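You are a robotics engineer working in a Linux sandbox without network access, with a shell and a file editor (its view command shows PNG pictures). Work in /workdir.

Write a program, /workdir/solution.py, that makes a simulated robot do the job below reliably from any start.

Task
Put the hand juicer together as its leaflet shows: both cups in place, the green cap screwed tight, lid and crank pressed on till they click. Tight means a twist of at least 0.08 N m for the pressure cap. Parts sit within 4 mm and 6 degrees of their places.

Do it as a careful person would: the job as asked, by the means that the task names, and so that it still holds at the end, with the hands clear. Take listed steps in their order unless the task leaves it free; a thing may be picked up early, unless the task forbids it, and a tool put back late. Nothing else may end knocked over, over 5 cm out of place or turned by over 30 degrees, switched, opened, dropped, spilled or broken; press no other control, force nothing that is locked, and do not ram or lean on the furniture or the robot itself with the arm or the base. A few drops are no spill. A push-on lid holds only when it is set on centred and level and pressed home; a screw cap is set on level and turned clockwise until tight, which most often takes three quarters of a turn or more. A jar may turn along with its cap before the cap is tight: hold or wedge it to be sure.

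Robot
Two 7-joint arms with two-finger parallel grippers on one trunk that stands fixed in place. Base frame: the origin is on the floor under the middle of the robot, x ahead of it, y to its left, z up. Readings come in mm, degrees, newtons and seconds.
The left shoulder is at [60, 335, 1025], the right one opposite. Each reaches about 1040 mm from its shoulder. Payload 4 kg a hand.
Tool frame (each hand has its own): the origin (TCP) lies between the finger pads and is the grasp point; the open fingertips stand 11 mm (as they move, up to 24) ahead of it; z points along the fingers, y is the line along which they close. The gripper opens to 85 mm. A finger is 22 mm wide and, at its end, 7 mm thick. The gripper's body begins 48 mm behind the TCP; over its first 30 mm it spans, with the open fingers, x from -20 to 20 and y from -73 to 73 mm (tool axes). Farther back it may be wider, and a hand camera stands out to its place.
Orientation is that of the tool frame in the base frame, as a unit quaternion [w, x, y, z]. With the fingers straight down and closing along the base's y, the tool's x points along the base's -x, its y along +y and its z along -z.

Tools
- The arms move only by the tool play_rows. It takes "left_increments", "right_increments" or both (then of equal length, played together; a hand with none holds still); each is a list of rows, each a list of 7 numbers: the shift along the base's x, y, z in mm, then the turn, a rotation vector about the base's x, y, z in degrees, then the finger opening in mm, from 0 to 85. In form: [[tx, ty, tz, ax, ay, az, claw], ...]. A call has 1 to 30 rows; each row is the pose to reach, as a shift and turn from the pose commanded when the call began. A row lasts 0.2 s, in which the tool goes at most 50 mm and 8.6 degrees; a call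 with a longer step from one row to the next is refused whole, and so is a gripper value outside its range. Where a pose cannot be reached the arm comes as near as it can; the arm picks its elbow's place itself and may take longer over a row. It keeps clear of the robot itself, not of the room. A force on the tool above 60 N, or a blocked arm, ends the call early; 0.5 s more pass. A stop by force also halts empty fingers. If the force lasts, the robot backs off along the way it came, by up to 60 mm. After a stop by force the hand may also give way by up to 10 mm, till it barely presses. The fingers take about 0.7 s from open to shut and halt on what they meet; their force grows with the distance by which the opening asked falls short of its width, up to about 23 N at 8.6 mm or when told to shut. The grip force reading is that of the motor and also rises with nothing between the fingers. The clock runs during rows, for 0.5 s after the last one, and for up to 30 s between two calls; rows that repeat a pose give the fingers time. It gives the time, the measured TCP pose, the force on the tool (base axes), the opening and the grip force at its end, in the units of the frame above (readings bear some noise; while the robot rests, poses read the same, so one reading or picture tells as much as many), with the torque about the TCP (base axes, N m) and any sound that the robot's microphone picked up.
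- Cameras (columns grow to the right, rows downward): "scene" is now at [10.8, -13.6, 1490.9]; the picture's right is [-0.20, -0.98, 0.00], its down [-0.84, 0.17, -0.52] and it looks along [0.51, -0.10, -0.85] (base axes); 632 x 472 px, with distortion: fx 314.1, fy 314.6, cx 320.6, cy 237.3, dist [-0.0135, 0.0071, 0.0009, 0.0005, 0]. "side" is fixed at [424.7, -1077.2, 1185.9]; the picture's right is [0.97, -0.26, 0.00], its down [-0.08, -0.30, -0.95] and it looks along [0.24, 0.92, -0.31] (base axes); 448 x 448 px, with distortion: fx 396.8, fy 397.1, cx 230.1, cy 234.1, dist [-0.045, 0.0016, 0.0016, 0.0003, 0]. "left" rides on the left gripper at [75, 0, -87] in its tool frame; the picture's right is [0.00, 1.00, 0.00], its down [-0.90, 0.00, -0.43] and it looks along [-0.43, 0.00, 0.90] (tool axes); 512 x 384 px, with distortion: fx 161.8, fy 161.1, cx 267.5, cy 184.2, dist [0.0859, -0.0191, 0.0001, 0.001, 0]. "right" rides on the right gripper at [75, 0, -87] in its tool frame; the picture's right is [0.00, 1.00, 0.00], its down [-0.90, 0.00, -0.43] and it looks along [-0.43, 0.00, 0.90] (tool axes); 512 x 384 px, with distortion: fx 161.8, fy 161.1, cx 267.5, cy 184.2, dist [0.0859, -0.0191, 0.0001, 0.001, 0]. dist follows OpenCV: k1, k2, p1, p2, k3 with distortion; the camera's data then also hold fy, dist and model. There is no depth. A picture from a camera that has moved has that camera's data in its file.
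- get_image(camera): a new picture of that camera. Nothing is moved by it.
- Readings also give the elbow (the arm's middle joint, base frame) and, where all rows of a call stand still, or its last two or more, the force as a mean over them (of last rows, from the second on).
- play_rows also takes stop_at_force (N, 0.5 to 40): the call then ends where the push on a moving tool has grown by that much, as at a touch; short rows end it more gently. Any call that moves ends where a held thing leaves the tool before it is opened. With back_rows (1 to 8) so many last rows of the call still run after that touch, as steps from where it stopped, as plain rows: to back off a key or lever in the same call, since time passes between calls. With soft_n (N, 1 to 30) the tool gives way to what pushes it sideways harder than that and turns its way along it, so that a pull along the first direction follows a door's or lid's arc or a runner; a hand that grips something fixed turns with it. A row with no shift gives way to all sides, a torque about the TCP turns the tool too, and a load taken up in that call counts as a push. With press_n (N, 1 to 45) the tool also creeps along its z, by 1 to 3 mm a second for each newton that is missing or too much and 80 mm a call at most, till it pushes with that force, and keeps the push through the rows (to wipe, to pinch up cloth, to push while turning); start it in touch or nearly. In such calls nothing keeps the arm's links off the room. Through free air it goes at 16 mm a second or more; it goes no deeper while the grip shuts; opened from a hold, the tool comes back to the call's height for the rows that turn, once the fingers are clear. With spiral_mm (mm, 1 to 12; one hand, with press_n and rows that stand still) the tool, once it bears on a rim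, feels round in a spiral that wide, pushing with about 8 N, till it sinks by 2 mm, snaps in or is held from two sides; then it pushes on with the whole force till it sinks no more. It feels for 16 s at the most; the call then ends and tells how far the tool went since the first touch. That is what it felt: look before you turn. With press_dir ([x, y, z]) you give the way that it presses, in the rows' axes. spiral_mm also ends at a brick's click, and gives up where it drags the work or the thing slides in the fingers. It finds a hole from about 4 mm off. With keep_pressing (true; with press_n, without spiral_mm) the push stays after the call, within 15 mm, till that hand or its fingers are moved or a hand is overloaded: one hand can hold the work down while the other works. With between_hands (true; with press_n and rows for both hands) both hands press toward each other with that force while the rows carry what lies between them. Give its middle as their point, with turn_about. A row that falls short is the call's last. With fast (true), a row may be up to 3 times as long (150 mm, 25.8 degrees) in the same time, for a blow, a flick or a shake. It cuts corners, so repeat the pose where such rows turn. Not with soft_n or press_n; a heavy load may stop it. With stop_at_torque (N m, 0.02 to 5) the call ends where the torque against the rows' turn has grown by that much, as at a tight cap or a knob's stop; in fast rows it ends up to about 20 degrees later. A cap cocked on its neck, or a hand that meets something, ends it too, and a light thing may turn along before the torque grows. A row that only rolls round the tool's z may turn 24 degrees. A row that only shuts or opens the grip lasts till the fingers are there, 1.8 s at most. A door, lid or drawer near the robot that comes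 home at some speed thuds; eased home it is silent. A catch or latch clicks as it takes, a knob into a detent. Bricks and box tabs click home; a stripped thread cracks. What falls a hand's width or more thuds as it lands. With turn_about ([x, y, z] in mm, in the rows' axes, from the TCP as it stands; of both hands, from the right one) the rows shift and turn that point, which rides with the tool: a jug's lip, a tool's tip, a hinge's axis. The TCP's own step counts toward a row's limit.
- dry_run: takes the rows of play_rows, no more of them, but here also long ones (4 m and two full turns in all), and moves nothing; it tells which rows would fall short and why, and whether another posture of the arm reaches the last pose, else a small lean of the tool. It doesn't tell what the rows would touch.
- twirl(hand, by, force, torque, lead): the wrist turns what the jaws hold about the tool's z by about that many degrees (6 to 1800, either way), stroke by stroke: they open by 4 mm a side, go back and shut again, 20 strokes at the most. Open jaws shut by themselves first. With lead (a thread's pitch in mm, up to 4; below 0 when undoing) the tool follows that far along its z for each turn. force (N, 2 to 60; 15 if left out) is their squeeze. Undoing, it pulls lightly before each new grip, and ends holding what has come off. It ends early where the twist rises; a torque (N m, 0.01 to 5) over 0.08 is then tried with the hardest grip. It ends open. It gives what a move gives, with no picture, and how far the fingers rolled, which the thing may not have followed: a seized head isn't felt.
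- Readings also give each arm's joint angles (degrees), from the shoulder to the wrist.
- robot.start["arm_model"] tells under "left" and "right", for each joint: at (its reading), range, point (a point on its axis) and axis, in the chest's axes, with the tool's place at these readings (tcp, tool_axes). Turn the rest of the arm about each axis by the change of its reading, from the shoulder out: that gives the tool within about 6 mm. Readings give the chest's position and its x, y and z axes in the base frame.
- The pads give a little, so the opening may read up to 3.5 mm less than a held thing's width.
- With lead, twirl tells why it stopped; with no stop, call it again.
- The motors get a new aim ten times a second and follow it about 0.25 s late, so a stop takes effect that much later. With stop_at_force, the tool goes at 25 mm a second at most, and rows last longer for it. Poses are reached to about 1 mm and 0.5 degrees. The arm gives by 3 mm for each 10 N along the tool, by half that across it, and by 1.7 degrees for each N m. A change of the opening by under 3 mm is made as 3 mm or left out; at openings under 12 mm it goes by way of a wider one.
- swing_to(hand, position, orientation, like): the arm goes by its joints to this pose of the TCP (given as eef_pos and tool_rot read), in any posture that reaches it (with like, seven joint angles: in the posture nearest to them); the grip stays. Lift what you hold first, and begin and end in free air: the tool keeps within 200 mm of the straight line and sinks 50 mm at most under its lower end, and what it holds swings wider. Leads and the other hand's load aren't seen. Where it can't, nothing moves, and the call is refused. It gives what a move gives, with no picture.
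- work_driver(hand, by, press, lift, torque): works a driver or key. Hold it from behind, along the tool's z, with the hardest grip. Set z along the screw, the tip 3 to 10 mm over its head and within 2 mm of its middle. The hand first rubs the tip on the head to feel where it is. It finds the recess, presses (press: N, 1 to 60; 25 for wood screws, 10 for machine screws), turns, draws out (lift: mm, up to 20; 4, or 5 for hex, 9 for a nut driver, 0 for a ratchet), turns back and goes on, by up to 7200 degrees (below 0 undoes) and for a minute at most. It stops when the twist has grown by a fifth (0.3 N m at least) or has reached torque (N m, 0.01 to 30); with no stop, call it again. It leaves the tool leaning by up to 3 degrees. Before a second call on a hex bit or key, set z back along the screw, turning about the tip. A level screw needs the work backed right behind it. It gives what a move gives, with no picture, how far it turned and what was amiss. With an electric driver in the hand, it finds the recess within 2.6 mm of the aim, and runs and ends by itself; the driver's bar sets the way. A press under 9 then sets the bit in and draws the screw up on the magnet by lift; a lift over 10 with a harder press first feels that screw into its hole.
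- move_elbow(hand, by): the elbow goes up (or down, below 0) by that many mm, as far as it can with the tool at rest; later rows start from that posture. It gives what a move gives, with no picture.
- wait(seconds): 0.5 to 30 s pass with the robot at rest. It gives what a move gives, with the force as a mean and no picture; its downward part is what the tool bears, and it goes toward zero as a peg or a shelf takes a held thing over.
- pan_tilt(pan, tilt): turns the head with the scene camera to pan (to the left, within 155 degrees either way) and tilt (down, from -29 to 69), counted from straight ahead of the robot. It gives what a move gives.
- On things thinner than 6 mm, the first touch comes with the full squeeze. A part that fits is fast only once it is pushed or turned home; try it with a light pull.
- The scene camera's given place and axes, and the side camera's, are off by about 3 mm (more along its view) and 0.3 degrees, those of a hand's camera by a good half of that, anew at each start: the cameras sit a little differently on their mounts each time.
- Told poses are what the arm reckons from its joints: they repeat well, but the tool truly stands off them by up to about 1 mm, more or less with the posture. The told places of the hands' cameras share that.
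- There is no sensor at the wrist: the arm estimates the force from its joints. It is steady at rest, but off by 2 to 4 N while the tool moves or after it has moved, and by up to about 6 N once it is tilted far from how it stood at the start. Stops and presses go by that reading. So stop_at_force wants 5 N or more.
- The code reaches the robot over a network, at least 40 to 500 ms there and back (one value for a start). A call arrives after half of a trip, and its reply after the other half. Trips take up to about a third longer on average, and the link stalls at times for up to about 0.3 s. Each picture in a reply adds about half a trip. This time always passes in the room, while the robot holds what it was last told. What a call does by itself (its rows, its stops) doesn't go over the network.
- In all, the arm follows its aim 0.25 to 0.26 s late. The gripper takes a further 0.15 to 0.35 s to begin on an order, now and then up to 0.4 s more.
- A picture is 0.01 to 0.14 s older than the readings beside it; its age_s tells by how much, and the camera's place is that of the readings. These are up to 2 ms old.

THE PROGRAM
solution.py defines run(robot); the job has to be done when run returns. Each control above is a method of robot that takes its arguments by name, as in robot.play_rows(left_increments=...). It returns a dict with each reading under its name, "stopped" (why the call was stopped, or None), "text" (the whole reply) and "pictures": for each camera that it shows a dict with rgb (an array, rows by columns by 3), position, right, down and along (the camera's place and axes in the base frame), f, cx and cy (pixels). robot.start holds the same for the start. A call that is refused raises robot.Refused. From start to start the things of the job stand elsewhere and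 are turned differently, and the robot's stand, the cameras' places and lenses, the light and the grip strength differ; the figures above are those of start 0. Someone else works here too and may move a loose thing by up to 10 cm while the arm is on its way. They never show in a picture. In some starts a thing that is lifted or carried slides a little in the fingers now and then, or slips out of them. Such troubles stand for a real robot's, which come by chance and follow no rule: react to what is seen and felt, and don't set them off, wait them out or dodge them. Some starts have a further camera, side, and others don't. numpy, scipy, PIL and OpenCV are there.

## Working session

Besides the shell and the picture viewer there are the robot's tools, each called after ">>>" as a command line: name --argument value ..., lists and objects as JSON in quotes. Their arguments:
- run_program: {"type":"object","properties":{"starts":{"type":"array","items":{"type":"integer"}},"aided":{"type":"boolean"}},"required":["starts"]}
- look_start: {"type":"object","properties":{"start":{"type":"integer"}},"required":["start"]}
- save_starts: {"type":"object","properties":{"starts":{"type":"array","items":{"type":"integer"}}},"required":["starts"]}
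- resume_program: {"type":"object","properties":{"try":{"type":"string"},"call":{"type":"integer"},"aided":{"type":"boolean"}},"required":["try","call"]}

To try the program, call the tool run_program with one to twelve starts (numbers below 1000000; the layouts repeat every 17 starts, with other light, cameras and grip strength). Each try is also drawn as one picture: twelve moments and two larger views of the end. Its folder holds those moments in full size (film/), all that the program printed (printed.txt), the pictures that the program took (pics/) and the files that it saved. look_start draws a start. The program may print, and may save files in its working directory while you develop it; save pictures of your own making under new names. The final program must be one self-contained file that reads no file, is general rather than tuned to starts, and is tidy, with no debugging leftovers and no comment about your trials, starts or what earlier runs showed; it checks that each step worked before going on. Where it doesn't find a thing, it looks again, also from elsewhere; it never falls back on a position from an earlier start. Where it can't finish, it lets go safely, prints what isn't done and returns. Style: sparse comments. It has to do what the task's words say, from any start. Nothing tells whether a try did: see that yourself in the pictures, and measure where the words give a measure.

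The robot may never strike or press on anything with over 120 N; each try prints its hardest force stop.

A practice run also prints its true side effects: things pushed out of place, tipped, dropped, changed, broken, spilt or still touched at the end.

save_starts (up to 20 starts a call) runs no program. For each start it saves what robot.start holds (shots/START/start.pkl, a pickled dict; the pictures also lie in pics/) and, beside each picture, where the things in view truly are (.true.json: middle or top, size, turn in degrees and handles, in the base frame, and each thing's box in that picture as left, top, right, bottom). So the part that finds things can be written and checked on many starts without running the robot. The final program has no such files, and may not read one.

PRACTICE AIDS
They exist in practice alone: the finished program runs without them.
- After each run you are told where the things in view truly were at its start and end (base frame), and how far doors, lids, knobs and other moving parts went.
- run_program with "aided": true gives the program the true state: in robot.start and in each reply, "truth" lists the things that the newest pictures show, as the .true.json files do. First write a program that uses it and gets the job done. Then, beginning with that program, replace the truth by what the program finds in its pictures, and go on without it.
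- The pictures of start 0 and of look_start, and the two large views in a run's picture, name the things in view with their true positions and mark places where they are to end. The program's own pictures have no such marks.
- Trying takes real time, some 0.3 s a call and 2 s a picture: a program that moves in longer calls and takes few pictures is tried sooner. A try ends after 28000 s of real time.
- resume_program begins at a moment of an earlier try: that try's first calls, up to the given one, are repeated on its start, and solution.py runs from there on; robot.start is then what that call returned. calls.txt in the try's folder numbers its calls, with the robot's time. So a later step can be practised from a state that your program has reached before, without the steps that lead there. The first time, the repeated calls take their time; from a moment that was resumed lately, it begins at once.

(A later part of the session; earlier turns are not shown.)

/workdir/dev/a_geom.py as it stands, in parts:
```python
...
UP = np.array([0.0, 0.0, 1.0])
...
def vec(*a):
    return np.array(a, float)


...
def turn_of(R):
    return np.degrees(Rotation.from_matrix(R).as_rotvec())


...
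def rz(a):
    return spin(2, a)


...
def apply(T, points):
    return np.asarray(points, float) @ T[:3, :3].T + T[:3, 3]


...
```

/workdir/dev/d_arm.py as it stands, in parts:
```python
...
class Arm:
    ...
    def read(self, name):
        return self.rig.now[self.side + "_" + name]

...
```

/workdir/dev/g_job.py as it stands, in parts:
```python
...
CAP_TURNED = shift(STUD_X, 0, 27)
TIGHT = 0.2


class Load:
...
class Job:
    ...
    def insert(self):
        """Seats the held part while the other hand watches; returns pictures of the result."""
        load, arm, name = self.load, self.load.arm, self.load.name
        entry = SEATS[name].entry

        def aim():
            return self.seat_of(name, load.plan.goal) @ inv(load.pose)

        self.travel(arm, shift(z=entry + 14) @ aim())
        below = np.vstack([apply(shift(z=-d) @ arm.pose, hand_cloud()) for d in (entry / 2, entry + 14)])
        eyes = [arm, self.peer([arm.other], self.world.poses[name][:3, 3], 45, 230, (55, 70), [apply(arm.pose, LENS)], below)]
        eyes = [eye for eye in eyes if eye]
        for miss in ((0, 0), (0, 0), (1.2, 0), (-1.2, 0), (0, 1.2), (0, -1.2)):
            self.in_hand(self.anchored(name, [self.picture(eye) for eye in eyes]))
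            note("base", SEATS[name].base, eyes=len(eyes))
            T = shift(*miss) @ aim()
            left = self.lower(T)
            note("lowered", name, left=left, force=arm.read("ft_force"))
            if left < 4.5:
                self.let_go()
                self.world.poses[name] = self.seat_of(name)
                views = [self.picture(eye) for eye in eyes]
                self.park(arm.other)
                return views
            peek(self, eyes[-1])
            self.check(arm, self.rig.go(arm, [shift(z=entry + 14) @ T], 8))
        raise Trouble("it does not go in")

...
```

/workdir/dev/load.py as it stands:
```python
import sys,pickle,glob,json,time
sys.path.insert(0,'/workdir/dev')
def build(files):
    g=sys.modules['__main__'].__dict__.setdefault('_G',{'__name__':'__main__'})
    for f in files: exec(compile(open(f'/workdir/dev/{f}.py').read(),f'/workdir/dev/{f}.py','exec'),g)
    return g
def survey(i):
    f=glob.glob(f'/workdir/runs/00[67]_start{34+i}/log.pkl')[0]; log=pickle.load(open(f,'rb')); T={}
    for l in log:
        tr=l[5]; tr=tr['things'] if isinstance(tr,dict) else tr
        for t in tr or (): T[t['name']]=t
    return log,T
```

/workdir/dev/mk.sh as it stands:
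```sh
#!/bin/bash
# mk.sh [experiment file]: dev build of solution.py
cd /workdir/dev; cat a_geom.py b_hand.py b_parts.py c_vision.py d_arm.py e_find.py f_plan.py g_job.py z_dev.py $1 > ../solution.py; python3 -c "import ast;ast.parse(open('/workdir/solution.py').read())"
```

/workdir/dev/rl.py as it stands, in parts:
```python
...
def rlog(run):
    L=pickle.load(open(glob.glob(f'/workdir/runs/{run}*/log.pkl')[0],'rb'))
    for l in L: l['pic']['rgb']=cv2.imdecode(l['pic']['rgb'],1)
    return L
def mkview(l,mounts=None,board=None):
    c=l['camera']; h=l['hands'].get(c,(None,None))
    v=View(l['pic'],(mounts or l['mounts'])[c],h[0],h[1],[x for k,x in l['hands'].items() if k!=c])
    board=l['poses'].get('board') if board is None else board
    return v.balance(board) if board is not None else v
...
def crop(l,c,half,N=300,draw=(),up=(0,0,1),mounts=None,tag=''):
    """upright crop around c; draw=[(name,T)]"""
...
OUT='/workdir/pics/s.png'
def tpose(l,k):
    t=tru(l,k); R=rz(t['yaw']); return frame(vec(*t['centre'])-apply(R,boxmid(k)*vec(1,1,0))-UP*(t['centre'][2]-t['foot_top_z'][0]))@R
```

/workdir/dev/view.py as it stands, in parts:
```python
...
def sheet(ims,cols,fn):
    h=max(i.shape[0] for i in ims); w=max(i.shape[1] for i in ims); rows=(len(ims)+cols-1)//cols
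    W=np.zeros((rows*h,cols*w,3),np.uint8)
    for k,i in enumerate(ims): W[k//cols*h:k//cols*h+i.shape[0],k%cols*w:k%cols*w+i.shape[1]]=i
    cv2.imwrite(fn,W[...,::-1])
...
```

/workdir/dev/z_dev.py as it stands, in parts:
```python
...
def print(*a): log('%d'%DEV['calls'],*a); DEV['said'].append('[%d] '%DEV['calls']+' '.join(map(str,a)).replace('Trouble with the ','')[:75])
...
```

```bash
cd /workdir; sed -n 150,215p runs/025_start80/notes.txt | cut -c1-190
```

```text
417 839s located crank: score=0.59 by=1.72 err[0.3 0.7 1.3] tilt 86:86
417 839s plan crank: arm=left kind=[1 45 0] cost=2.91 final=False opening=44.50 goal=[524.9 261.1 752.0] err[0.3 0.7 1.3] tilt 86:86
420 848s pregrasp crank: score=0.46 err[0.3 0.7 1.3] tilt 86:86
423 853s gripped crank: width=22.90 expected=22.50 err[0.4 -0.4 1.4] tilt 86:86
425 855s in hand crank: support=[0.58 260.5] moved=[0.40 0.60 0.45 1.2 -0.69 0.30] err[0.8 0.5 0.6] tilt 86:86
427 861s in hand crank: support=[0.66 252.6] moved=[-0.38 -0.64 -0.66 0.43 -0.48 -0.42] err[0.3 1.5 0.5] tilt 1:1 yaw 0.2
429 865s set down crank: left=1.21 err[0.9 1.4 0.6] tilt 0:1 yaw 0.8
436 877s located crank: score=0.54 by=1.84 err[0.8 1.7 2.4] tilt 0:0 yaw -0.5
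436 877s plan crank: arm=left kind=[0 -24 0] cost=2.72 final=True opening=48 goal=[681.3 -8.8 975.1] err[0.8 1.7 2.4] tilt 0:0 yaw -0.5
439 882s pregrasp crank: score=0.56 err[0.8 1.7 2.4] tilt 0:0 yaw -0.5
442 888s gripped crank: width=26.00 expected=26 err[1.5 1.3 2.3] tilt 0:0 yaw 0.4
444 889s in hand crank: support=[0.60 379.6] moved=[-0.38 0.44 1.8 -0.24 -0.60 -0.27] err[0.2 0.8 1.2] tilt 1:0 yaw 0.2
450 907s in hand crank: support=[0.52 555.1] moved=[-1.9 0.52 0.19 0.74 -0.17 -0.24] err[1.1 2.5 0.6] tilt 0:1 yaw -0.1
450 907s base auger: eyes=2 err[1.0 -1.5 0.1] tilt 0:0
453 914s lowered crank: left=18.69 force=[0.00 1.2 1.5] err[0.4 2.8 1.2] tilt 0:1 yaw 0.1
457 916s in hand crank: support=[0.52 555.7] moved=[0.30 -0.28 0.10 -0.14 0.03 0.05] err[0.4 2.6 0.7] tilt 0:1 yaw 0.1
457 916s base auger: eyes=2 err[1.0 -1.9 0.1] tilt 0:0
460 923s lowered crank: left=18.38 force=[-0.30 -0.50 1.2] err[1.0 1.9 1.0] tilt 0:1 yaw 0.3
464 924s in hand crank: support=[0.56 557.3] moved=[-1.1 -0.02 1.1 0.65 -0.22 -0.13] err[1.5 2.3 -0.3] tilt 1:1 yaw 0.5
464 924s base auger: eyes=2 err[0.7 -2.3 0.1] tilt 0:0
467 932s lowered crank: left=17.57 force=[-0.80 1.7 2.4] err[1.7 3.1 0.1] tilt 0:1 yaw 0.2
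471 933s in hand crank: support=[0.57 551.5] moved=[-0.54 -0.04 0.19 0.09 -0.10 0.08] err[2.5 3.1 -0.6] tilt 1:1 yaw 0.2
471 933s base auger: eyes=2 err[0.6 -2.4 0.1] tilt 0:0
474 940s lowered crank: left=18.19 force=[-2.0 0.60 2.5] err[2.5 3.2 -0.2] tilt 0:1 yaw -0.4
478 942s in hand crank: support=[0.58 558.1] moved=[0.31 0.08 -0.07 0.04 -0.12 0.05] err[2.0 2.1 -0.0] tilt 0:2 yaw 0.1
478 942s base auger: eyes=2 err[0.5 -2.2 0.1] tilt 0:0
481 949s lowered crank: left=18.01 force=[0.70 0.20 3.7] err[1.8 2.9 -0.4] tilt 0:1 yaw 0.2
485 951s in hand crank: support=[0.60 552.1] moved=[-0.07 -0.15 0.03 -0.11 -0.02 0.03] err[1.5 2.6 -0.7] tilt 1:2 yaw 0.1
485 951s base auger: eyes=2 err[0.5 -2.2 0.1] tilt 0:0
488 958s lowered crank: left=17.80 force=[0.60 -0.20 1.8] err[2.4 3.3 -0.6] tilt 0:1 yaw -0.1
490 Trouble with the crank: it does not go in.
494 975s in hand crank: support=[0.64 395.3] moved=[2.5 -1.0 -1.3 -1.1 -3.8 -0.05] err[-0.2 0.7 1.1] tilt 4:4 yaw 0.5
496 979s set down crank: left=1.60 err[0.1 1.4 0.9] tilt 0:0 yaw 0.2
503 989s located crank: score=0.58 by=1.69 err[-0.6 -0.1 1.1] tilt 2:0 yaw -0.2
503 989s plan crank: arm=left kind=[0 16 0] cost=1.98 final=True opening=48 goal=[681.5 -11.3 975.1] err[-0.6 -0.1 1.1] tilt 2:0 yaw -0.2
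506 994s pregrasp crank: score=0.51 err[-0.6 -0.1 1.1] tilt 2:0 yaw -0.2
509 1000s gripped crank: width=26.80 expected=26 err[2.6 0.8 1.0] tilt 2:0 yaw 2.7
511 1002s in hand crank: support=[0.67 150.0] moved=[-2.4 0.89 1.4 -0.40 0.57 3.0] err[0.0 -0.9 -1.2] tilt 3:0 yaw -0.4
515 1011s in hand crank: support=[0.57 293.1] moved=[0.94 -1.1 -1.4 0.50 -2.3 -1.2] err[-0.6 0.3 0.9] tilt 2:2 yaw 0.6
515 1011s base auger: eyes=2 err[0.6 -1.9 0.1] tilt 0:0
518 1018s lowered crank: left=19.01 force=[-0.80 0.90 3.2] err[-0.6 0.3 1.5] tilt 0:1 yaw 0.2
522 1020s in hand crank: support=[0.59 289.4] moved=[-0.31 -0.26 0.31 -0.19 -0.02 -0.35] err[-0.6 0.9 0.9] tilt 0:1 yaw 0.6
522 1020s base auger: eyes=2 err[0.7 -1.6 0.1] tilt 0:0
525 1027s lowered crank: left=2.45 force=[-1.3 1.9 3.1] err[-0.9 1.3 0.9] tilt 0:1 yaw 1.1
   [530] right hand out of reach, approached as far as the arm can: row 15 (row 15: joint 6 at its end (1 is at the shoulder); short by 32.0 mm and 8.0 degrees)
531 Trouble with the crank: the right arm did not get there.
537 1047s located crank: score=0.54 by=2.09 err[-0.5 0.2 -0.3] tilt 4:4 yaw 0.4
537 1047s seated crank: share=0.62 off=[-0.74 0.15 1.0] tilt=3.99 yaw=0.35 err[1.0 0.1 1.1] tilt 0:4 yaw 0.4
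   [542] heard: snap
542 1059s pressed crank: left=4.48 force=[-2.5 -2.4 21.0] at=[0.77 0.53 -0.94] lean=16.00 err[-1.0 -0.9 0.1] tilt 0:0 yaw 0.4
548 1067s centred? bowl: off=[3.2 0.19 0.09] yaw=1.63 share=0.49 err[0.0 -1.2 0.1] tilt 0:0 yaw 0.2
561 1095s centred? bowl: off=[0.62 0.93 -0.06] yaw=0.23 share=0.44 err[0.8 0.1 -0.0] tilt 0:0 yaw -0.2
```

```bash
cd /workdir; cat > dev/t.py <<'E'
from rl import *
L=rlog('025_start80'); ims=[]
for i,l in enumerate(L):
    if l['call'] in (449,450,456,457,514,515):
        P=L[i+(2 if l['call'] in (449,456,514) else 1)]['poses'] ; c=P['auger'][:3,3]+140*UP
        ims.append(crop(l,c,55,420,[('auger',P['auger']),('crank',P['crank'] if 0 else tpose(l,'crank'))][:1]))
        v=mkview(l); print(l['call'],l['camera'],(v.eye-c).round(),l['mounts'][l['camera']][:3,3].round(1),turn_of(l['mounts'][l['camera']][:3,:3]).round(2))
cv2.imwrite(OUT,sheet(ims,3)[...,::-1]) if 0 else sheet(ims,3,OUT)
E
sed -n 1,30p dev/view.py | grep -n "def " ; python3 dev/t.py
```

```text
4:def camR(P): return np.array([P['right'],P['down'],P['along']],float)
5:def proj(P,X):
10:def virt(P,c,half,N=400,up=None):
20:def sheet(ims,cols,fn):
25:def loadpic(fn):
29:def label(im,s):
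449 left [-106.  -28.   95.] [0.1 0.3 0.3] [ 0.06  0.1  -0.01]
450 right [-187. -107.   92.] [-0.8  1.1  0.2] [-0.01 -0.09 -0.23]
456 left [-107.  -31.   95.] [0.1 0.3 0.3] [ 0.06  0.1  -0.01]
457 right [-187. -107.   92.] [-0.8  1.1  0.2] [-0.01 -0.09 -0.23]
514 left [ 42. -18. 151.] [0.1 0.3 0.3] [ 0.06  0.1  -0.01]
515 right [-190.   -1.  146.] [-0.8  1.1  0.2] [-0.01 -0.09 -0.23]
```

View /workdir/pics/s.png

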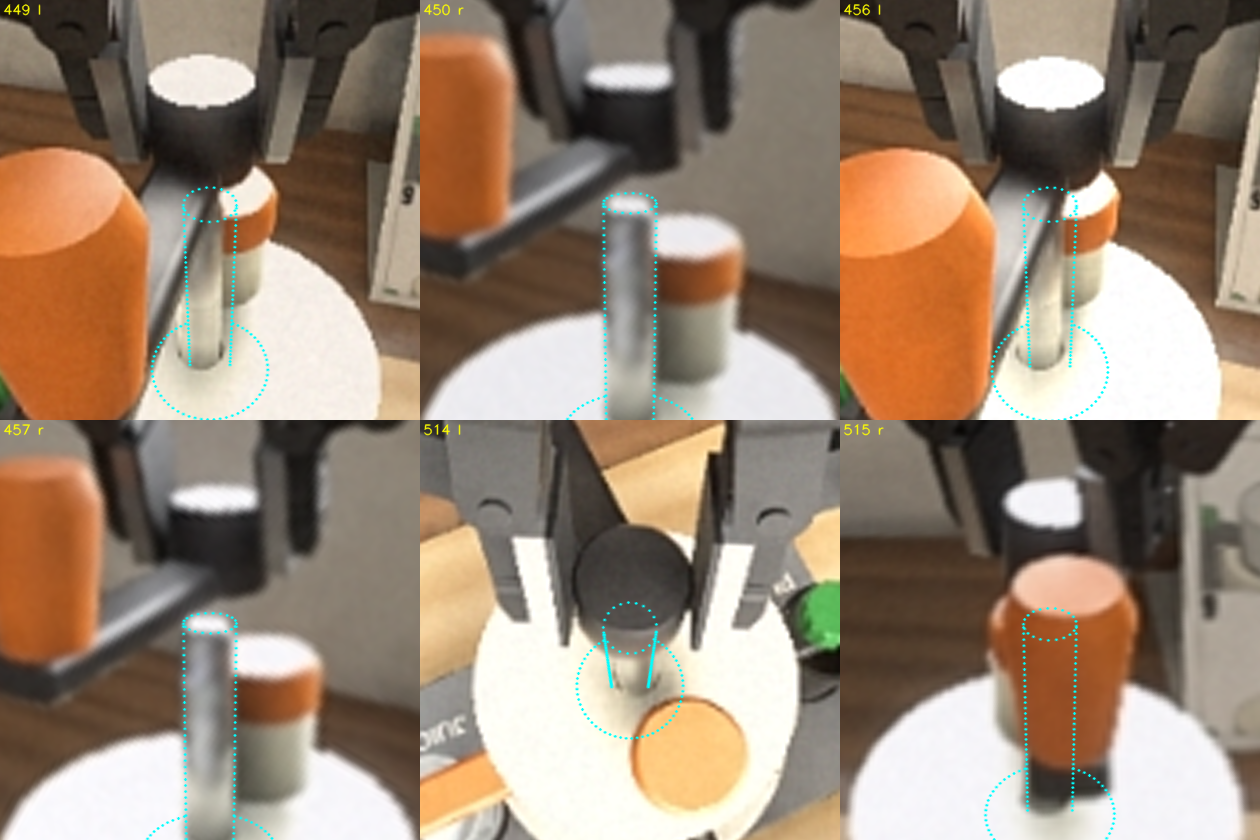

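```bash
cd /workdir/dev; python3 - <<'E'
s=open('g_job.py').read()
s=s.replace("for miss in ((0, 0), (0, 0), (1.2, 0), (-1.2, 0), (0, 1.2), (0, -1.2)):","for miss in MISSES:")
s=s.replace("TIGHT = 0.2\n","TIGHT = 0.2\nMISSES = [(0, 0)] * 2 + [apply(rz(a), (r, 0, 0))[:2] for r, first in ((1.3, 0), (2.4, 45)) for a in first + vec(90, 270, 0, 180)]\n")
open('g_job.py','w').write(s)
E
./mk.sh
```

```text
(no output)
```

>>> run_program --starts '[85,86,88,89,91,93,99,98]' --aided true

```text
start 85: the program ran to its end; ended at 976 s after 527 calls; force stops 0; side effects: none; picture: runs/029_start85/film.png
truly, at the start (base frame, mm): juicer stand middle [650.0, -94.0, 804.0], turned -91.0 degrees; juice cup middle [547.0, -334.0, 784.0], turned -165.0 degrees; juicer bowl middle [745.0, 275.0, 792.0], turned -17.0 degrees; seal ring middle [512.0, -7.0, 756.0], turned -4.0 degrees; auger middle [486.0, -423.0, 823.0], turned -156.0 degrees; strainer middle [825.0, -375.0, 781.0], turned 2.0 degrees; pulp cup middle [487.0, 117.0, 784.0], turned -12.0 degrees; pusher middle [477.0, -260.0, 773.0], turned 78.0 degrees; juicer lid middle [649.0, -479.0, 779.0], turned -80.0 degrees; crank middle [483.0, -103.0, 764.0], turned 121.0 degrees; pressure cap middle [796.0, 55.0, 761.0], turned 175.0 degrees; juicer board middle [630.0, -94.0, 748.0], turned -91.0 degrees
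truly, at the end (base frame, mm): juicer stand middle [650.0, -94.0, 804.0], turned -91.0 degrees; juice cup middle [647.0, -212.0, 790.0], turned -151.0 degrees; juicer bowl middle [660.0, -93.0, 872.0], turned -93.0 degrees; seal ring middle [650.0, -92.0, 841.0], turned 42.0 degrees; auger middle [650.0, -92.0, 921.0], turned -53.0 degrees; strainer middle [651.0, -92.0, 882.0], turned -3.0 degrees; pulp cup middle [654.0, 24.0, 790.0], turned 62.0 degrees; pusher middle [685.0, -96.0, 947.0], turned -32.0 degrees; juicer lid middle [650.0, -93.0, 927.0], turned -96.0 degrees; crank middle [617.0, -92.0, 995.0], turned -91.0 degrees; pressure cap middle [655.0, 11.0, 865.0], turned 130.0 degrees
done 10; [57] juice cup: it is no longer where it was.

start 86: the program ran to its end; ended at 1002 s after 538 calls; force stops 0; side effects: none; picture: runs/029_start86/film.png
truly, at the start (base frame, mm): juicer stand middle [660.0, -59.0, 804.0], turned -94.0 degrees; juice cup middle [768.0, -346.0, 784.0], turned 63.0 degrees; juicer bowl middle [617.0, 344.0, 792.0], turned -84.0 degrees; seal ring middle [679.0, 152.0, 756.0], turned 122.0 degrees; auger middle [488.0, -138.0, 823.0], turned -75.0 degrees; strainer middle [830.0, -258.0, 775.0], turned 50.0 degrees; pulp cup middle [518.0, 117.0, 784.0], turned 90.0 degrees; pusher middle [579.0, -264.0, 773.0], turned -136.0 degrees; juicer lid middle [580.0, -385.0, 779.0], turned 107.0 degrees; crank middle [489.0, -42.0, 764.0], turned 18.0 degrees; pressure cap middle [799.0, 53.0, 761.0], turned 60.0 degrees; juicer board middle [640.0, -57.0, 748.0], turned -94.0 degrees
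truly, at the end (base frame, mm): juicer stand middle [660.0, -59.0, 804.0], turned -94.0 degrees; juice cup middle [652.0, -176.0, 790.0], turned 75.0 degrees; juicer bowl middle [669.0, -60.0, 872.0], turned -93.0 degrees; seal ring middle [659.0, -59.0, 841.0], turned -153.0 degrees; auger middle [659.0, -59.0, 921.0], turned -3.0 degrees; strainer middle [659.0, -60.0, 882.0], turned -155.0 degrees; pulp cup middle [668.0, 60.0, 790.0], turned 162.0 degrees; pusher middle [695.0, -63.0, 949.0], turned -66.0 degrees; juicer lid middle [659.0, -59.0, 928.0], turned -95.0 degrees; crank middle [626.0, -57.0, 995.0], turned -93.0 degrees; pressure cap middle [665.0, 45.0, 865.0], turned -6.0 degrees
done 10;

start 88: the program ran to its end; ended at 1626 s after 920 calls; force stops 0; side effects: ju nut on the floor; picture: runs/029_start88/film.png
truly, at the start (base frame, mm): juicer stand middle [494.0, -13.0, 804.0], turned -90.0 degrees; juice cup middle [708.0, -153.0, 767.0], turned 105.0 degrees; juicer bowl middle [499.0, 339.0, 792.0], turned -170.0 degrees; seal ring middle [665.0, -77.0, 744.0], turned 115.0 degrees; auger middle [491.0, -234.0, 823.0], turned 161.0 degrees; strainer middle [707.0, -286.0, 775.0], turned -110.0 degrees; pulp cup middle [313.0, 196.0, 784.0], turned -157.0 degrees; pusher middle [353.0, -72.0, 773.0], turned 121.0 degrees; juicer lid middle [430.0, -432.0, 778.0], turned -132.0 degrees; crank middle [349.0, 60.0, 765.0], turned -64.0 degrees; pressure cap middle [661.0, 157.0, 755.0], turned -93.0 degrees; juicer board middle [474.0, -13.0, 748.0], turned -90.0 degrees
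truly, at the end (base frame, mm): juicer stand middle [494.0, -13.0, 804.0], turned -90.0 degrees; juice cup middle [493.0, -131.0, 790.0], turned 88.0 degrees; juicer bowl middle [503.0, -14.0, 872.0], turned -89.0 degrees; seal ring middle [665.0, -77.0, 744.0], turned 115.0 degrees; auger middle [491.0, -234.0, 823.0], turned 161.0 degrees; strainer middle [707.0, -286.0, 775.0], turned -110.0 degrees; pulp cup middle [495.0, 105.0, 790.0], turned 127.0 degrees; pusher middle [353.0, -72.0, 773.0], turned 121.0 degrees; juicer lid middle [430.0, -432.0, 778.0], turned -132.0 degrees; crank middle [349.0, 60.0, 765.0], turned -64.0 degrees; pressure cap middle [454.0, 1096.0, 15.0], turned -94.0 degrees; kitchen cloth middle [537.0, -761.0, 763.0], its own corners [[506.0, -857.0, 746.0], [579.0, -829.0, 741.0], [549.0, -681.0, 741.0], [430.0, -732.0, 741.0]], 24% lying open
done 3; [260] cap: it is not to be found. [336] cap: it is not to be found. [412] cap: it is not to be found. [486] cap: it is not to be found. [562] cap: it is not to be found. [638] cap: it is not to be found.

start 89: the program ran to its end; ended at 1073 s after 684 calls; force stops 0; side effects: none; picture: runs/029_start89/film.png
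truly, at the start (base frame, mm): juicer stand middle [509.0, 94.0, 804.0], turned -91.0 degrees; juice cup middle [330.0, -91.0, 784.0], turned 81.0 degrees; juicer bowl middle [556.0, 502.0, 792.0], turned 3.0 degrees; seal ring middle [377.0, -5.0, 756.0], turned -1.0 degrees; auger middle [412.0, -158.0, 823.0], turned 8.0 degrees; strainer middle [704.0, -171.0, 775.0], turned 57.0 degrees; pulp cup middle [426.0, 302.0, 784.0], turned -107.0 degrees; pusher middle [651.0, 144.0, 773.0], turned -59.0 degrees; juicer lid middle [536.0, -277.0, 779.0], turned 162.0 degrees; crank middle [660.0, 47.0, 758.0], turned -21.0 degrees; pressure cap middle [563.0, 361.0, 761.0], turned -47.0 degrees; juicer board middle [489.0, 94.0, 748.0], turned -91.0 degrees
truly, at the end (base frame, mm): juicer stand middle [509.0, 94.0, 804.0], turned -91.0 degrees; juice cup middle [507.0, -24.0, 790.0], turned -11.0 degrees; juicer bowl middle [519.0, 92.0, 872.0], turned -91.0 degrees; seal ring middle [509.0, 93.0, 841.0], turned 66.0 degrees; auger middle [510.0, 92.0, 921.0], turned 126.0 degrees; strainer middle [509.0, 93.0, 882.0], turned -8.0 degrees; pulp cup middle [512.0, 212.0, 790.0], turned -48.0 degrees; pusher middle [544.0, 92.0, 947.0], turned 77.0 degrees; juicer lid middle [509.0, 93.0, 927.0], turned -90.0 degrees; crank middle [477.0, 94.0, 995.0], turned -92.0 degrees; pressure cap middle [511.0, 197.0, 865.0], turned -45.0 degrees; kitchen cloth middle [537.0, -661.0, 763.0], its own corners [[506.0, -757.0, 746.0], [579.0, -729.0, 741.0], [549.0, -581.0, 741.0], [430.0, -632.0, 741.0]], 24% lying open
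done 10; [297] strainer: it slipped out of the fingers. [399] lid: it slipped out of the fingers. [422] lid: it slipped out of the fingers. [505] crank: it slipped out of the fingers.

start 91: the program ran to its end; ended at 938 s after 513 calls; force stops 0; side effects: none; picture: runs/029_start91/film.png
truly, at the start (base frame, mm): juicer stand middle [514.0, 95.0, 804.0], turned -88.0 degrees; juice cup middle [472.0, -116.0, 784.0], turned 4.0 degrees; juicer bowl middle [451.0, 479.0, 792.0], turned 57.0 degrees; seal ring middle [320.0, 208.0, 754.0], turned -156.0 degrees; auger middle [344.0, -25.0, 823.0], turned 147.0 degrees; strainer middle [659.0, -141.0, 788.0], turned -77.0 degrees; pulp cup middle [649.0, 330.0, 784.0], turned -73.0 degrees; pusher middle [376.0, -271.0, 773.0], turned -78.0 degrees; juicer lid middle [487.0, -310.0, 779.0], turned -83.0 degrees; crank middle [356.0, 272.0, 765.0], turned 41.0 degrees; pressure cap middle [531.0, 282.0, 761.0], turned -10.0 degrees; juicer board middle [495.0, 95.0, 748.0], turned -88.0 degrees; juicer leaflet middle [840.0, -226.0, 873.0], turned -93.0 degrees
truly, at the end (base frame, mm): juicer stand middle [515.0, 98.0, 804.0], turned -88.0 degrees; juice cup middle [520.0, -21.0, 790.0], turned 126.0 degrees; juicer bowl middle [525.0, 99.0, 872.0], turned -88.0 degrees; seal ring middle [515.0, 98.0, 841.0], turned -68.0 degrees; auger middle [515.0, 98.0, 921.0], turned 168.0 degrees; strainer middle [514.0, 99.0, 882.0], turned 0.0 degrees; pulp cup middle [510.0, 215.0, 790.0], turned -80.0 degrees; pusher middle [550.0, 99.0, 947.0], turned 58.0 degrees; juicer lid middle [515.0, 99.0, 927.0], turned -87.0 degrees; crank middle [482.0, 98.0, 995.0], turned -89.0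 degrees; pressure cap middle [512.0, 203.0, 865.0], turned -54.0 degrees; kitchen cloth middle [537.0, -661.0, 763.0], its own corners [[506.0, -757.0, 746.0], [579.0, -729.0, 741.0], [549.0, -581.0, 741.0], [430.0, -632.0, 741.0]], 24% lying open
done 10; [234] seal: the right arm cannot get there. [389] crank: the right arm was stopped: stopped in row 4 (right hand): the arm wa

start 93: the program ran to its end; ended at 859 s after 545 calls; force stops 0; side effects: none; picture: runs/029_start93/film.png
truly, at the start (base frame, mm): juicer stand middle [572.0, 29.0, 804.0], turned -86.0 degrees; juice cup middle [342.0, -253.0, 767.0], turned -86.0 degrees; juicer bowl middle [465.0, 365.0, 792.0], turned 16.0 degrees; seal ring middle [425.0, 130.0, 756.0], turned -86.0 degrees; auger middle [447.0, -369.0, 823.0], turned 123.0 degrees; strainer middle [660.0, -186.0, 788.0], turned -86.0 degrees; pulp cup middle [420.0, 220.0, 784.0], turned -86.0 degrees; pusher middle [693.0, 93.0, 773.0], turned 169.0 degrees; juicer lid middle [642.0, -352.0, 779.0], turned 151.0 degrees; crank middle [409.0, -50.0, 764.0], turned 127.0 degrees; pressure cap middle [607.0, 242.0, 761.0], turned -10.0 degrees; juicer board middle [552.0, 28.0, 748.0], turned -86.0 degrees; juicer leaflet middle [874.0, -237.0, 873.0], turned -94.0 degrees
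truly, at the end (base frame, mm): juicer stand middle [572.0, 29.0, 804.0], turned -86.0 degrees; juice cup middle [579.0, -89.0, 790.0], turned -93.0 degrees; juicer bowl middle [582.0, 28.0, 872.0], turned -85.0 degrees; seal ring middle [573.0, 28.0, 841.0], turned -54.0 degrees; auger middle [573.0, 27.0, 921.0], turned 97.0 degrees; strainer middle [572.0, 27.0, 882.0], turned 52.0 degrees; pulp cup middle [565.0, 148.0, 790.0], turned -117.0 degrees; pusher middle [607.0, 28.0, 947.0], turned 153.0 degrees; juicer lid middle [573.0, 27.0, 927.0], turned -89.0 degrees; crank middle [540.0, 23.0, 995.0], turned -82.0 degrees; pressure cap middle [564.0, 131.0, 865.0], turned -7.0 degrees; kitchen cloth middle [588.0, -661.0, 763.0], its own corners [[556.0, -757.0, 746.0], [629.0, -729.0, 741.0], [599.0, -580.0, 741.0], [480.0, -632.0, 741.0]], 24% lying open
done 10; [53] juice cup: the left arm cannot get there. [59] juice cup: the left arm cannot get there. [64] juice cup: the left arm cannot get there. [69] juice cup: the left arm cannot get there. [307] auger: it is no longer where it was.

start 99: the program ran to its end; ended at 1029 s after 537 calls; force stops 0; side effects: none; picture: runs/029_start99/film.png
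truly, at the start (base frame, mm): juicer stand middle [619.0, 19.0, 804.0], turned -87.0 degrees; juice cup middle [494.0, -175.0, 784.0], turned 10.0 degrees; juicer bowl middle [527.0, 362.0, 792.0], turned -156.0 degrees; seal ring middle [576.0, -183.0, 756.0], turned 11.0 degrees; auger middle [477.0, -331.0, 823.0], turned -176.0 degrees; strainer middle [732.0, -237.0, 788.0], turned 75.0 degrees; pulp cup middle [817.0, 229.0, 767.0], turned -83.0 degrees; pusher middle [485.0, 110.0, 773.0], turned 76.0 degrees; juicer lid middle [634.0, -389.0, 779.0], turned 99.0 degrees; crank middle [460.0, 56.0, 763.0], turned -162.0 degrees; pressure cap middle [783.0, 66.0, 755.0], turned -77.0 degrees; juicer board middle [599.0, 18.0, 748.0], turned -87.0 degrees
truly, at the end (base frame, mm): juicer stand middle [619.0, 19.0, 804.0], turned -87.0 degrees; juice cup middle [625.0, -100.0, 790.0], turned -2.0 degrees; juicer bowl middle [628.0, 20.0, 872.0], turned -88.0 degrees; seal ring middle [617.0, 20.0, 841.0], turned -74.0 degrees; auger middle [618.0, 19.0, 921.0], turned 162.0 degrees; strainer middle [617.0, 19.0, 882.0], turned 155.0 degrees; pulp cup middle [611.0, 138.0, 790.0], turned -144.0 degrees; pusher middle [653.0, 21.0, 949.0], turned -162.0 degrees; juicer lid middle [617.0, 19.0, 928.0], turned -87.0 degrees; crank middle [585.0, 18.0, 995.0], turned -87.0 degrees; pressure cap middle [613.0, 123.0, 865.0], turned -75.0 degrees; kitchen cloth middle [638.0, -761.0, 763.0], its own corners [[606.0, -857.0, 746.0], [680.0, -829.0, 741.0], [649.0, -680.0, 741.0], [530.0, -732.0, 741.0]], 24% lying open
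done 10;

start 98: the program ran to its end; ended at 834 s after 469 calls; force stops 0; side effects: none; picture: runs/029_start98/film.png
truly, at the start (base frame, mm): juicer stand middle [665.0, -21.0, 804.0], turned 92.0 degrees; juice cup middle [432.0, -236.0, 784.0], turned 108.0 degrees; juicer bowl middle [536.0, 362.0, 792.0], turned -162.0 degrees; seal ring middle [416.0, 113.0, 756.0], turned -89.0 degrees; auger middle [515.0, -58.0, 823.0], turned -49.0 degrees; strainer middle [629.0, -291.0, 788.0], turned -3.0 degrees; pulp cup middle [583.0, 203.0, 784.0], turned -46.0 degrees; pusher middle [377.0, 183.0, 773.0], turned 48.0 degrees; juicer lid middle [563.0, -435.0, 775.0], turned -3.0 degrees; crank middle [518.0, -174.0, 765.0], turned -57.0 degrees; pressure cap middle [505.0, 228.0, 761.0], turned -96.0 degrees; juicer board middle [537.0, 4.0, 748.0], turned -89.0 degrees
truly, at the end (base frame, mm): juicer stand middle [665.0, -21.0, 804.0], turned 92.0 degrees; juice cup middle [660.0, 97.0, 790.0], turned -157.0 degrees; juicer bowl middle [654.0, -22.0, 872.0], turned 91.0 degrees; seal ring middle [665.0, -22.0, 841.0], turned 29.0 degrees; auger middle [664.0, -22.0, 921.0], turned -130.0 degrees; strainer middle [664.0, -22.0, 882.0], turned 118.0 degrees; pulp cup middle [669.0, -139.0, 790.0], turned 30.0 degrees; pusher middle [630.0, -24.0, 947.0], turned 171.0 degrees; juicer lid middle [664.0, -22.0, 927.0], turned 93.0 degrees; crank middle [697.0, -23.0, 995.0], turned 88.0 degrees; pressure cap middle [667.0, -126.0, 865.0], turned 131.0 degrees; kitchen cloth middle [587.0, -761.0, 763.0], its own corners [[556.0, -857.0, 746.0], [629.0, -829.0, 741.0], [599.0, -681.0, 741.0], [480.0, -732.0, 741.0]], 24%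 lying open
done 10;
```

```bash
cd /workdir; awk '$1>=100 && $1<=200 || /^ /' runs/029_start88/notes.txt | head -40 | cut -c1-200; echo; grep -n "juice" runs/029_start88/notes.txt | cut -c1-200
```

```text
   [23] swing_to right
   [67] move_elbow right
   [100] move_elbow right
100 211s out of reach right: joints=[4.4 40.4 10.3 90.3 -9.0 50.2 -80.8] to=[492.2 -131.8 833.5] z=[-0.00 -0.00 -1.00] 
   [102] swing_to right
106 229s in hand juice cup: support=[0.38 605.3] moved=[0.34 -0.31 0.83 -0.37 -0.49 -0.01] err[0.2 0.5 -0.6] tilt 1:0
106 229s base stand: eyes=2 err[-0.1 0.7 -1.3] tilt 0:0 yaw -0.1
108 234s lowered juice cup: left=0.88 force=[-3.3 1.0 1.0] err[0.8 1.5 -0.5] tilt 0:0
113 243s seated juice cup: share=0.40 off=[1.2 -1.2 -1.1] tilt=1.44 yaw=0.01 err[-0.2 -0.5 -0.4] tilt 0:0
   [114] move_elbow right
   [117] swing_to right
121 260s located bowl: score=0.51 by=0.19 err[-0.9 0.2 0.2] tilt 0:0 yaw -0.4
121 260s plan bowl: arm=left kind=[0 0 0] cost=0.09 final=True opening=32 goal=[494.1 -12.4 831.6] err[-0.9 0.2 0.2] tilt 0:0 yaw -0.4
124 267s pregrasp bowl: score=0.52 err[-0.9 0.2 0.2] tilt 0:0 yaw -0.4
127 273s gripped bowl: width=9.70 expected=10 err[0.1 -0.5 0.2] tilt 0:0 yaw 0.5
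129 275s in hand bowl: support=[0.55 945.3] moved=[0.04 0.68 -0.09 -0.24 -0.03 -0.40] err[-1.0 1.1 0.2] tilt 0:0 yaw 0.1
133 283s in hand bowl: support=[0.47 1718.0] moved=[-0.28 -0.89 -0.13 0.05 -0.08 0.12] err[-0.5 -0.2 -0.0] tilt 0:0 yaw -0.1
133 283s base stand: eyes=2 err[-0.6 0.3 -1.3] tilt 0:0 yaw -0.1
136 292s lowered bowl: left=1.65 force=[0.80 2.1 1.5] err[-1.3 0.2 0.2] tilt 0:0 yaw -0.1
141 299s seated bowl: share=0.51 off=[1.1 -0.12 0.63] tilt=0.17 yaw=0.08 err[-1.1 0.1 -0.3] tilt 0:0 yaw 0.0
146 306s located cap: score=0.41 by=1.28 err[-0.3 0.6 0.4] tilt 91:90
146 306s plan cap: arm=left kind=[1 -45 0] cost=3.06 final=False opening=51 goal=[473.6 236.1 752.0] err[-0.3 0.6 0.4] tilt 91:90
149 313s pregrasp cap: score=0.35 err[-0.3 0.6 0.4] tilt 91:90
152 320s gripped cap: width=29.60 expected=29 err[-0.3 0.4 0.4] tilt 91:90
154 322s in hand cap: support=[0.34 114.3] moved=[-2.4 0.14 5.0 -0.03 0.50 0.03] err[1.1 -0.9 -3.8] tilt 92:90
   [155] move_elbow left
157 332s in hand cap: support=[0.57 105.9] moved=[-0.55 0.18 -0.75 0.20 -7.9 -0.18] err[-1.8 -3.9 -0.2] tilt 8:177
159 336s set down cap: left=1.24 err[-1.5 -4.0 -0.2] tilt 0:174
166 347s located cap: score=0.59 by=4.21 err[-0.5 -1.0 1.3] tilt 10:180
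166 347s plan cap: arm=left kind=[0 0 0] cost=0.00 final=True opening=51 goal=[493.3 90.4 860.7] err[-0.5 -1.0 1.3] tilt 10:180
169 352s pregrasp cap: score=0.26 err[-0.5 -1.0 1.3] tilt 10:180
169 352s pregrasp again cap: score=0.53 by=4.96 err[-0.5 -1.0 1.3] tilt 10:180
172 358s gripped cap: width=30.00 expected=29 err[-1.5 0.2 1.3] tilt 10:179
174 360s in hand cap: support=[0.34 121.1] moved=[-0.16 0.15 -0.07 0.31 -11.0 0.03] err[-0.8 0.1 1.3] tilt 5:179
178 368s in hand cap: support=[0.42 140.7] moved=[-1.1 -0.51 1.2 0.34 9.1 0.04] err[-0.2 0.1 0.2] tilt 9:174
178 368s base bowl: eyes=2 err[-1.0 -0.3 -0.2] tilt 0:0 yaw -0.3
180 374s lowered cap: left=0.76 force=[-0.90 2.3 2.7] err[-0.2 0.5 -0.5] tilt 0:172
   [185] heard: thud
185 381s NOT SEATED cap: share=0.12 off=[0.28 -0.05 0.00] tilt=0.42 yaw=0.00 err[37.8 -1000.7 854.8] tilt 0:90
190 389s located cap: score=0.02 by=0.00 err[37.8 -1006.7 854.8] tilt 0:90

11:23 35s surveyed juice cup: score=0.36 err[-0.2 -0.7 -1.1] tilt 87:88
21:52 120s located juice cup: score=0.35 by=2.11 err[0.6 0.8 0.2] tilt 87:88
22:52 120s plan juice cup: arm=right kind=[0 110 0] cost=8.53 final=False opening=78.50 goal=[573.3 -375.9 777.1] err[0.6 0.8 0.2] tilt 87:88
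23:55 126s pregrasp juice cup: score=0.31 err[0.6 0.8 0.2] tilt 87:88
24:55 126s pregrasp again juice cup: score=0.40 by=2.18 err[0.6 0.8 0.2] tilt 87:88
25:58 132s gripped juice cup: width=56.70 expected=56.50 err[1.6 0.7 0.3] tilt 87:88
26:60 134s in hand juice cup: support=[0.33 345.0] moved=[0.18 0.00 -0.97 0.22 -0.66 -0.58] err[1.3 1.5 1.4] tilt 88:88
27:62 138s in hand juice cup: support=[0.31 389.1] moved=[-3.7 1.1 6.5 0.36 1.5 -1.0] err[-0.1 0.2 -6.3] tilt 85:86
28:64 142s set down juice cup: left=0.88 err[-1.0 -0.4 -6.1] tilt 87:88
30:72 156s located juice cup: score=0.33 by=4.92 err[1.1 1.4 -0.4] tilt 87:88
32:72 156s plan juice cup: arm=right kind=[0 45 0] cost=1.96 final=False opening=78.50 goal=[573.3 -343.9 752.0] err[1.1 1.4 -0.4] tilt 87:88
33:75 163s pregrasp juice cup: score=0.21 err[1.1 1.4 -0.4] tilt 87:88
34:75 163s pregrasp again juice cup: score=0.27 by=2.09 err[1.1 1.4 -0.4] tilt 87:88
35:78 171s gripped juice cup: width=56.10 expected=56.50 err[0.8 1.5 -0.3] tilt 87:87
36:80 173s in hand juice cup: support=[0.39 375.8] moved=[0.30 0.33 -0.53 0.54 -2.0 0.56] err[1.0 1.7 1.2] tilt 89:87
37:82 178s in hand juice cup: support=[0.59 378.2] moved=[-1.0 -0.16 1.9 -0.39 3.9 -0.36] err[1.2 1.7 0.0] tilt 4:2
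38:84 182s set down juice cup: left=1.59 err[1.6 1.6 -0.2] tilt 0:2
39:91 195s located juice cup: score=0.39 by=2.63 err[0.5 0.6 -0.2] tilt 0:0
41:91 195s plan juice cup: arm=right kind=[0 0 0] cost=0.00 final=True opening=78.50 goal=[493.0 -130.8 757.7] err[0.5 0.6 -0.2] tilt 0:0
42:94 201s pregrasp juice cup: score=0.45 err[0.5 0.6 -0.2] tilt 0:0
43:97 207s gripped juice cup: width=56.50 expected=56.50 err[0.3 0.8 -0.3] tilt 0:0
44:99 209s in hand juice cup: support=[0.48 414.7] moved=[0.79 1.1 -0.35 -0.29 -0.01 -0.00] err[-0.1 -0.1 0.5] tilt 0:1
48:106 229s in hand juice cup: support=[0.38 605.3] moved=[0.34 -0.31 0.83 -0.37 -0.49 -0.01] err[0.2 0.5 -0.6] tilt 1:0
50:108 234s lowered juice cup: left=0.88 force=[-3.3 1.0 1.0] err[0.8 1.5 -0.5] tilt 0:0
51:113 243s seated juice cup: share=0.40 off=[1.2 -1.2 -1.1] tilt=1.44 yaw=0.01 err[-0.2 -0.5 -0.4] tilt 0:0
```

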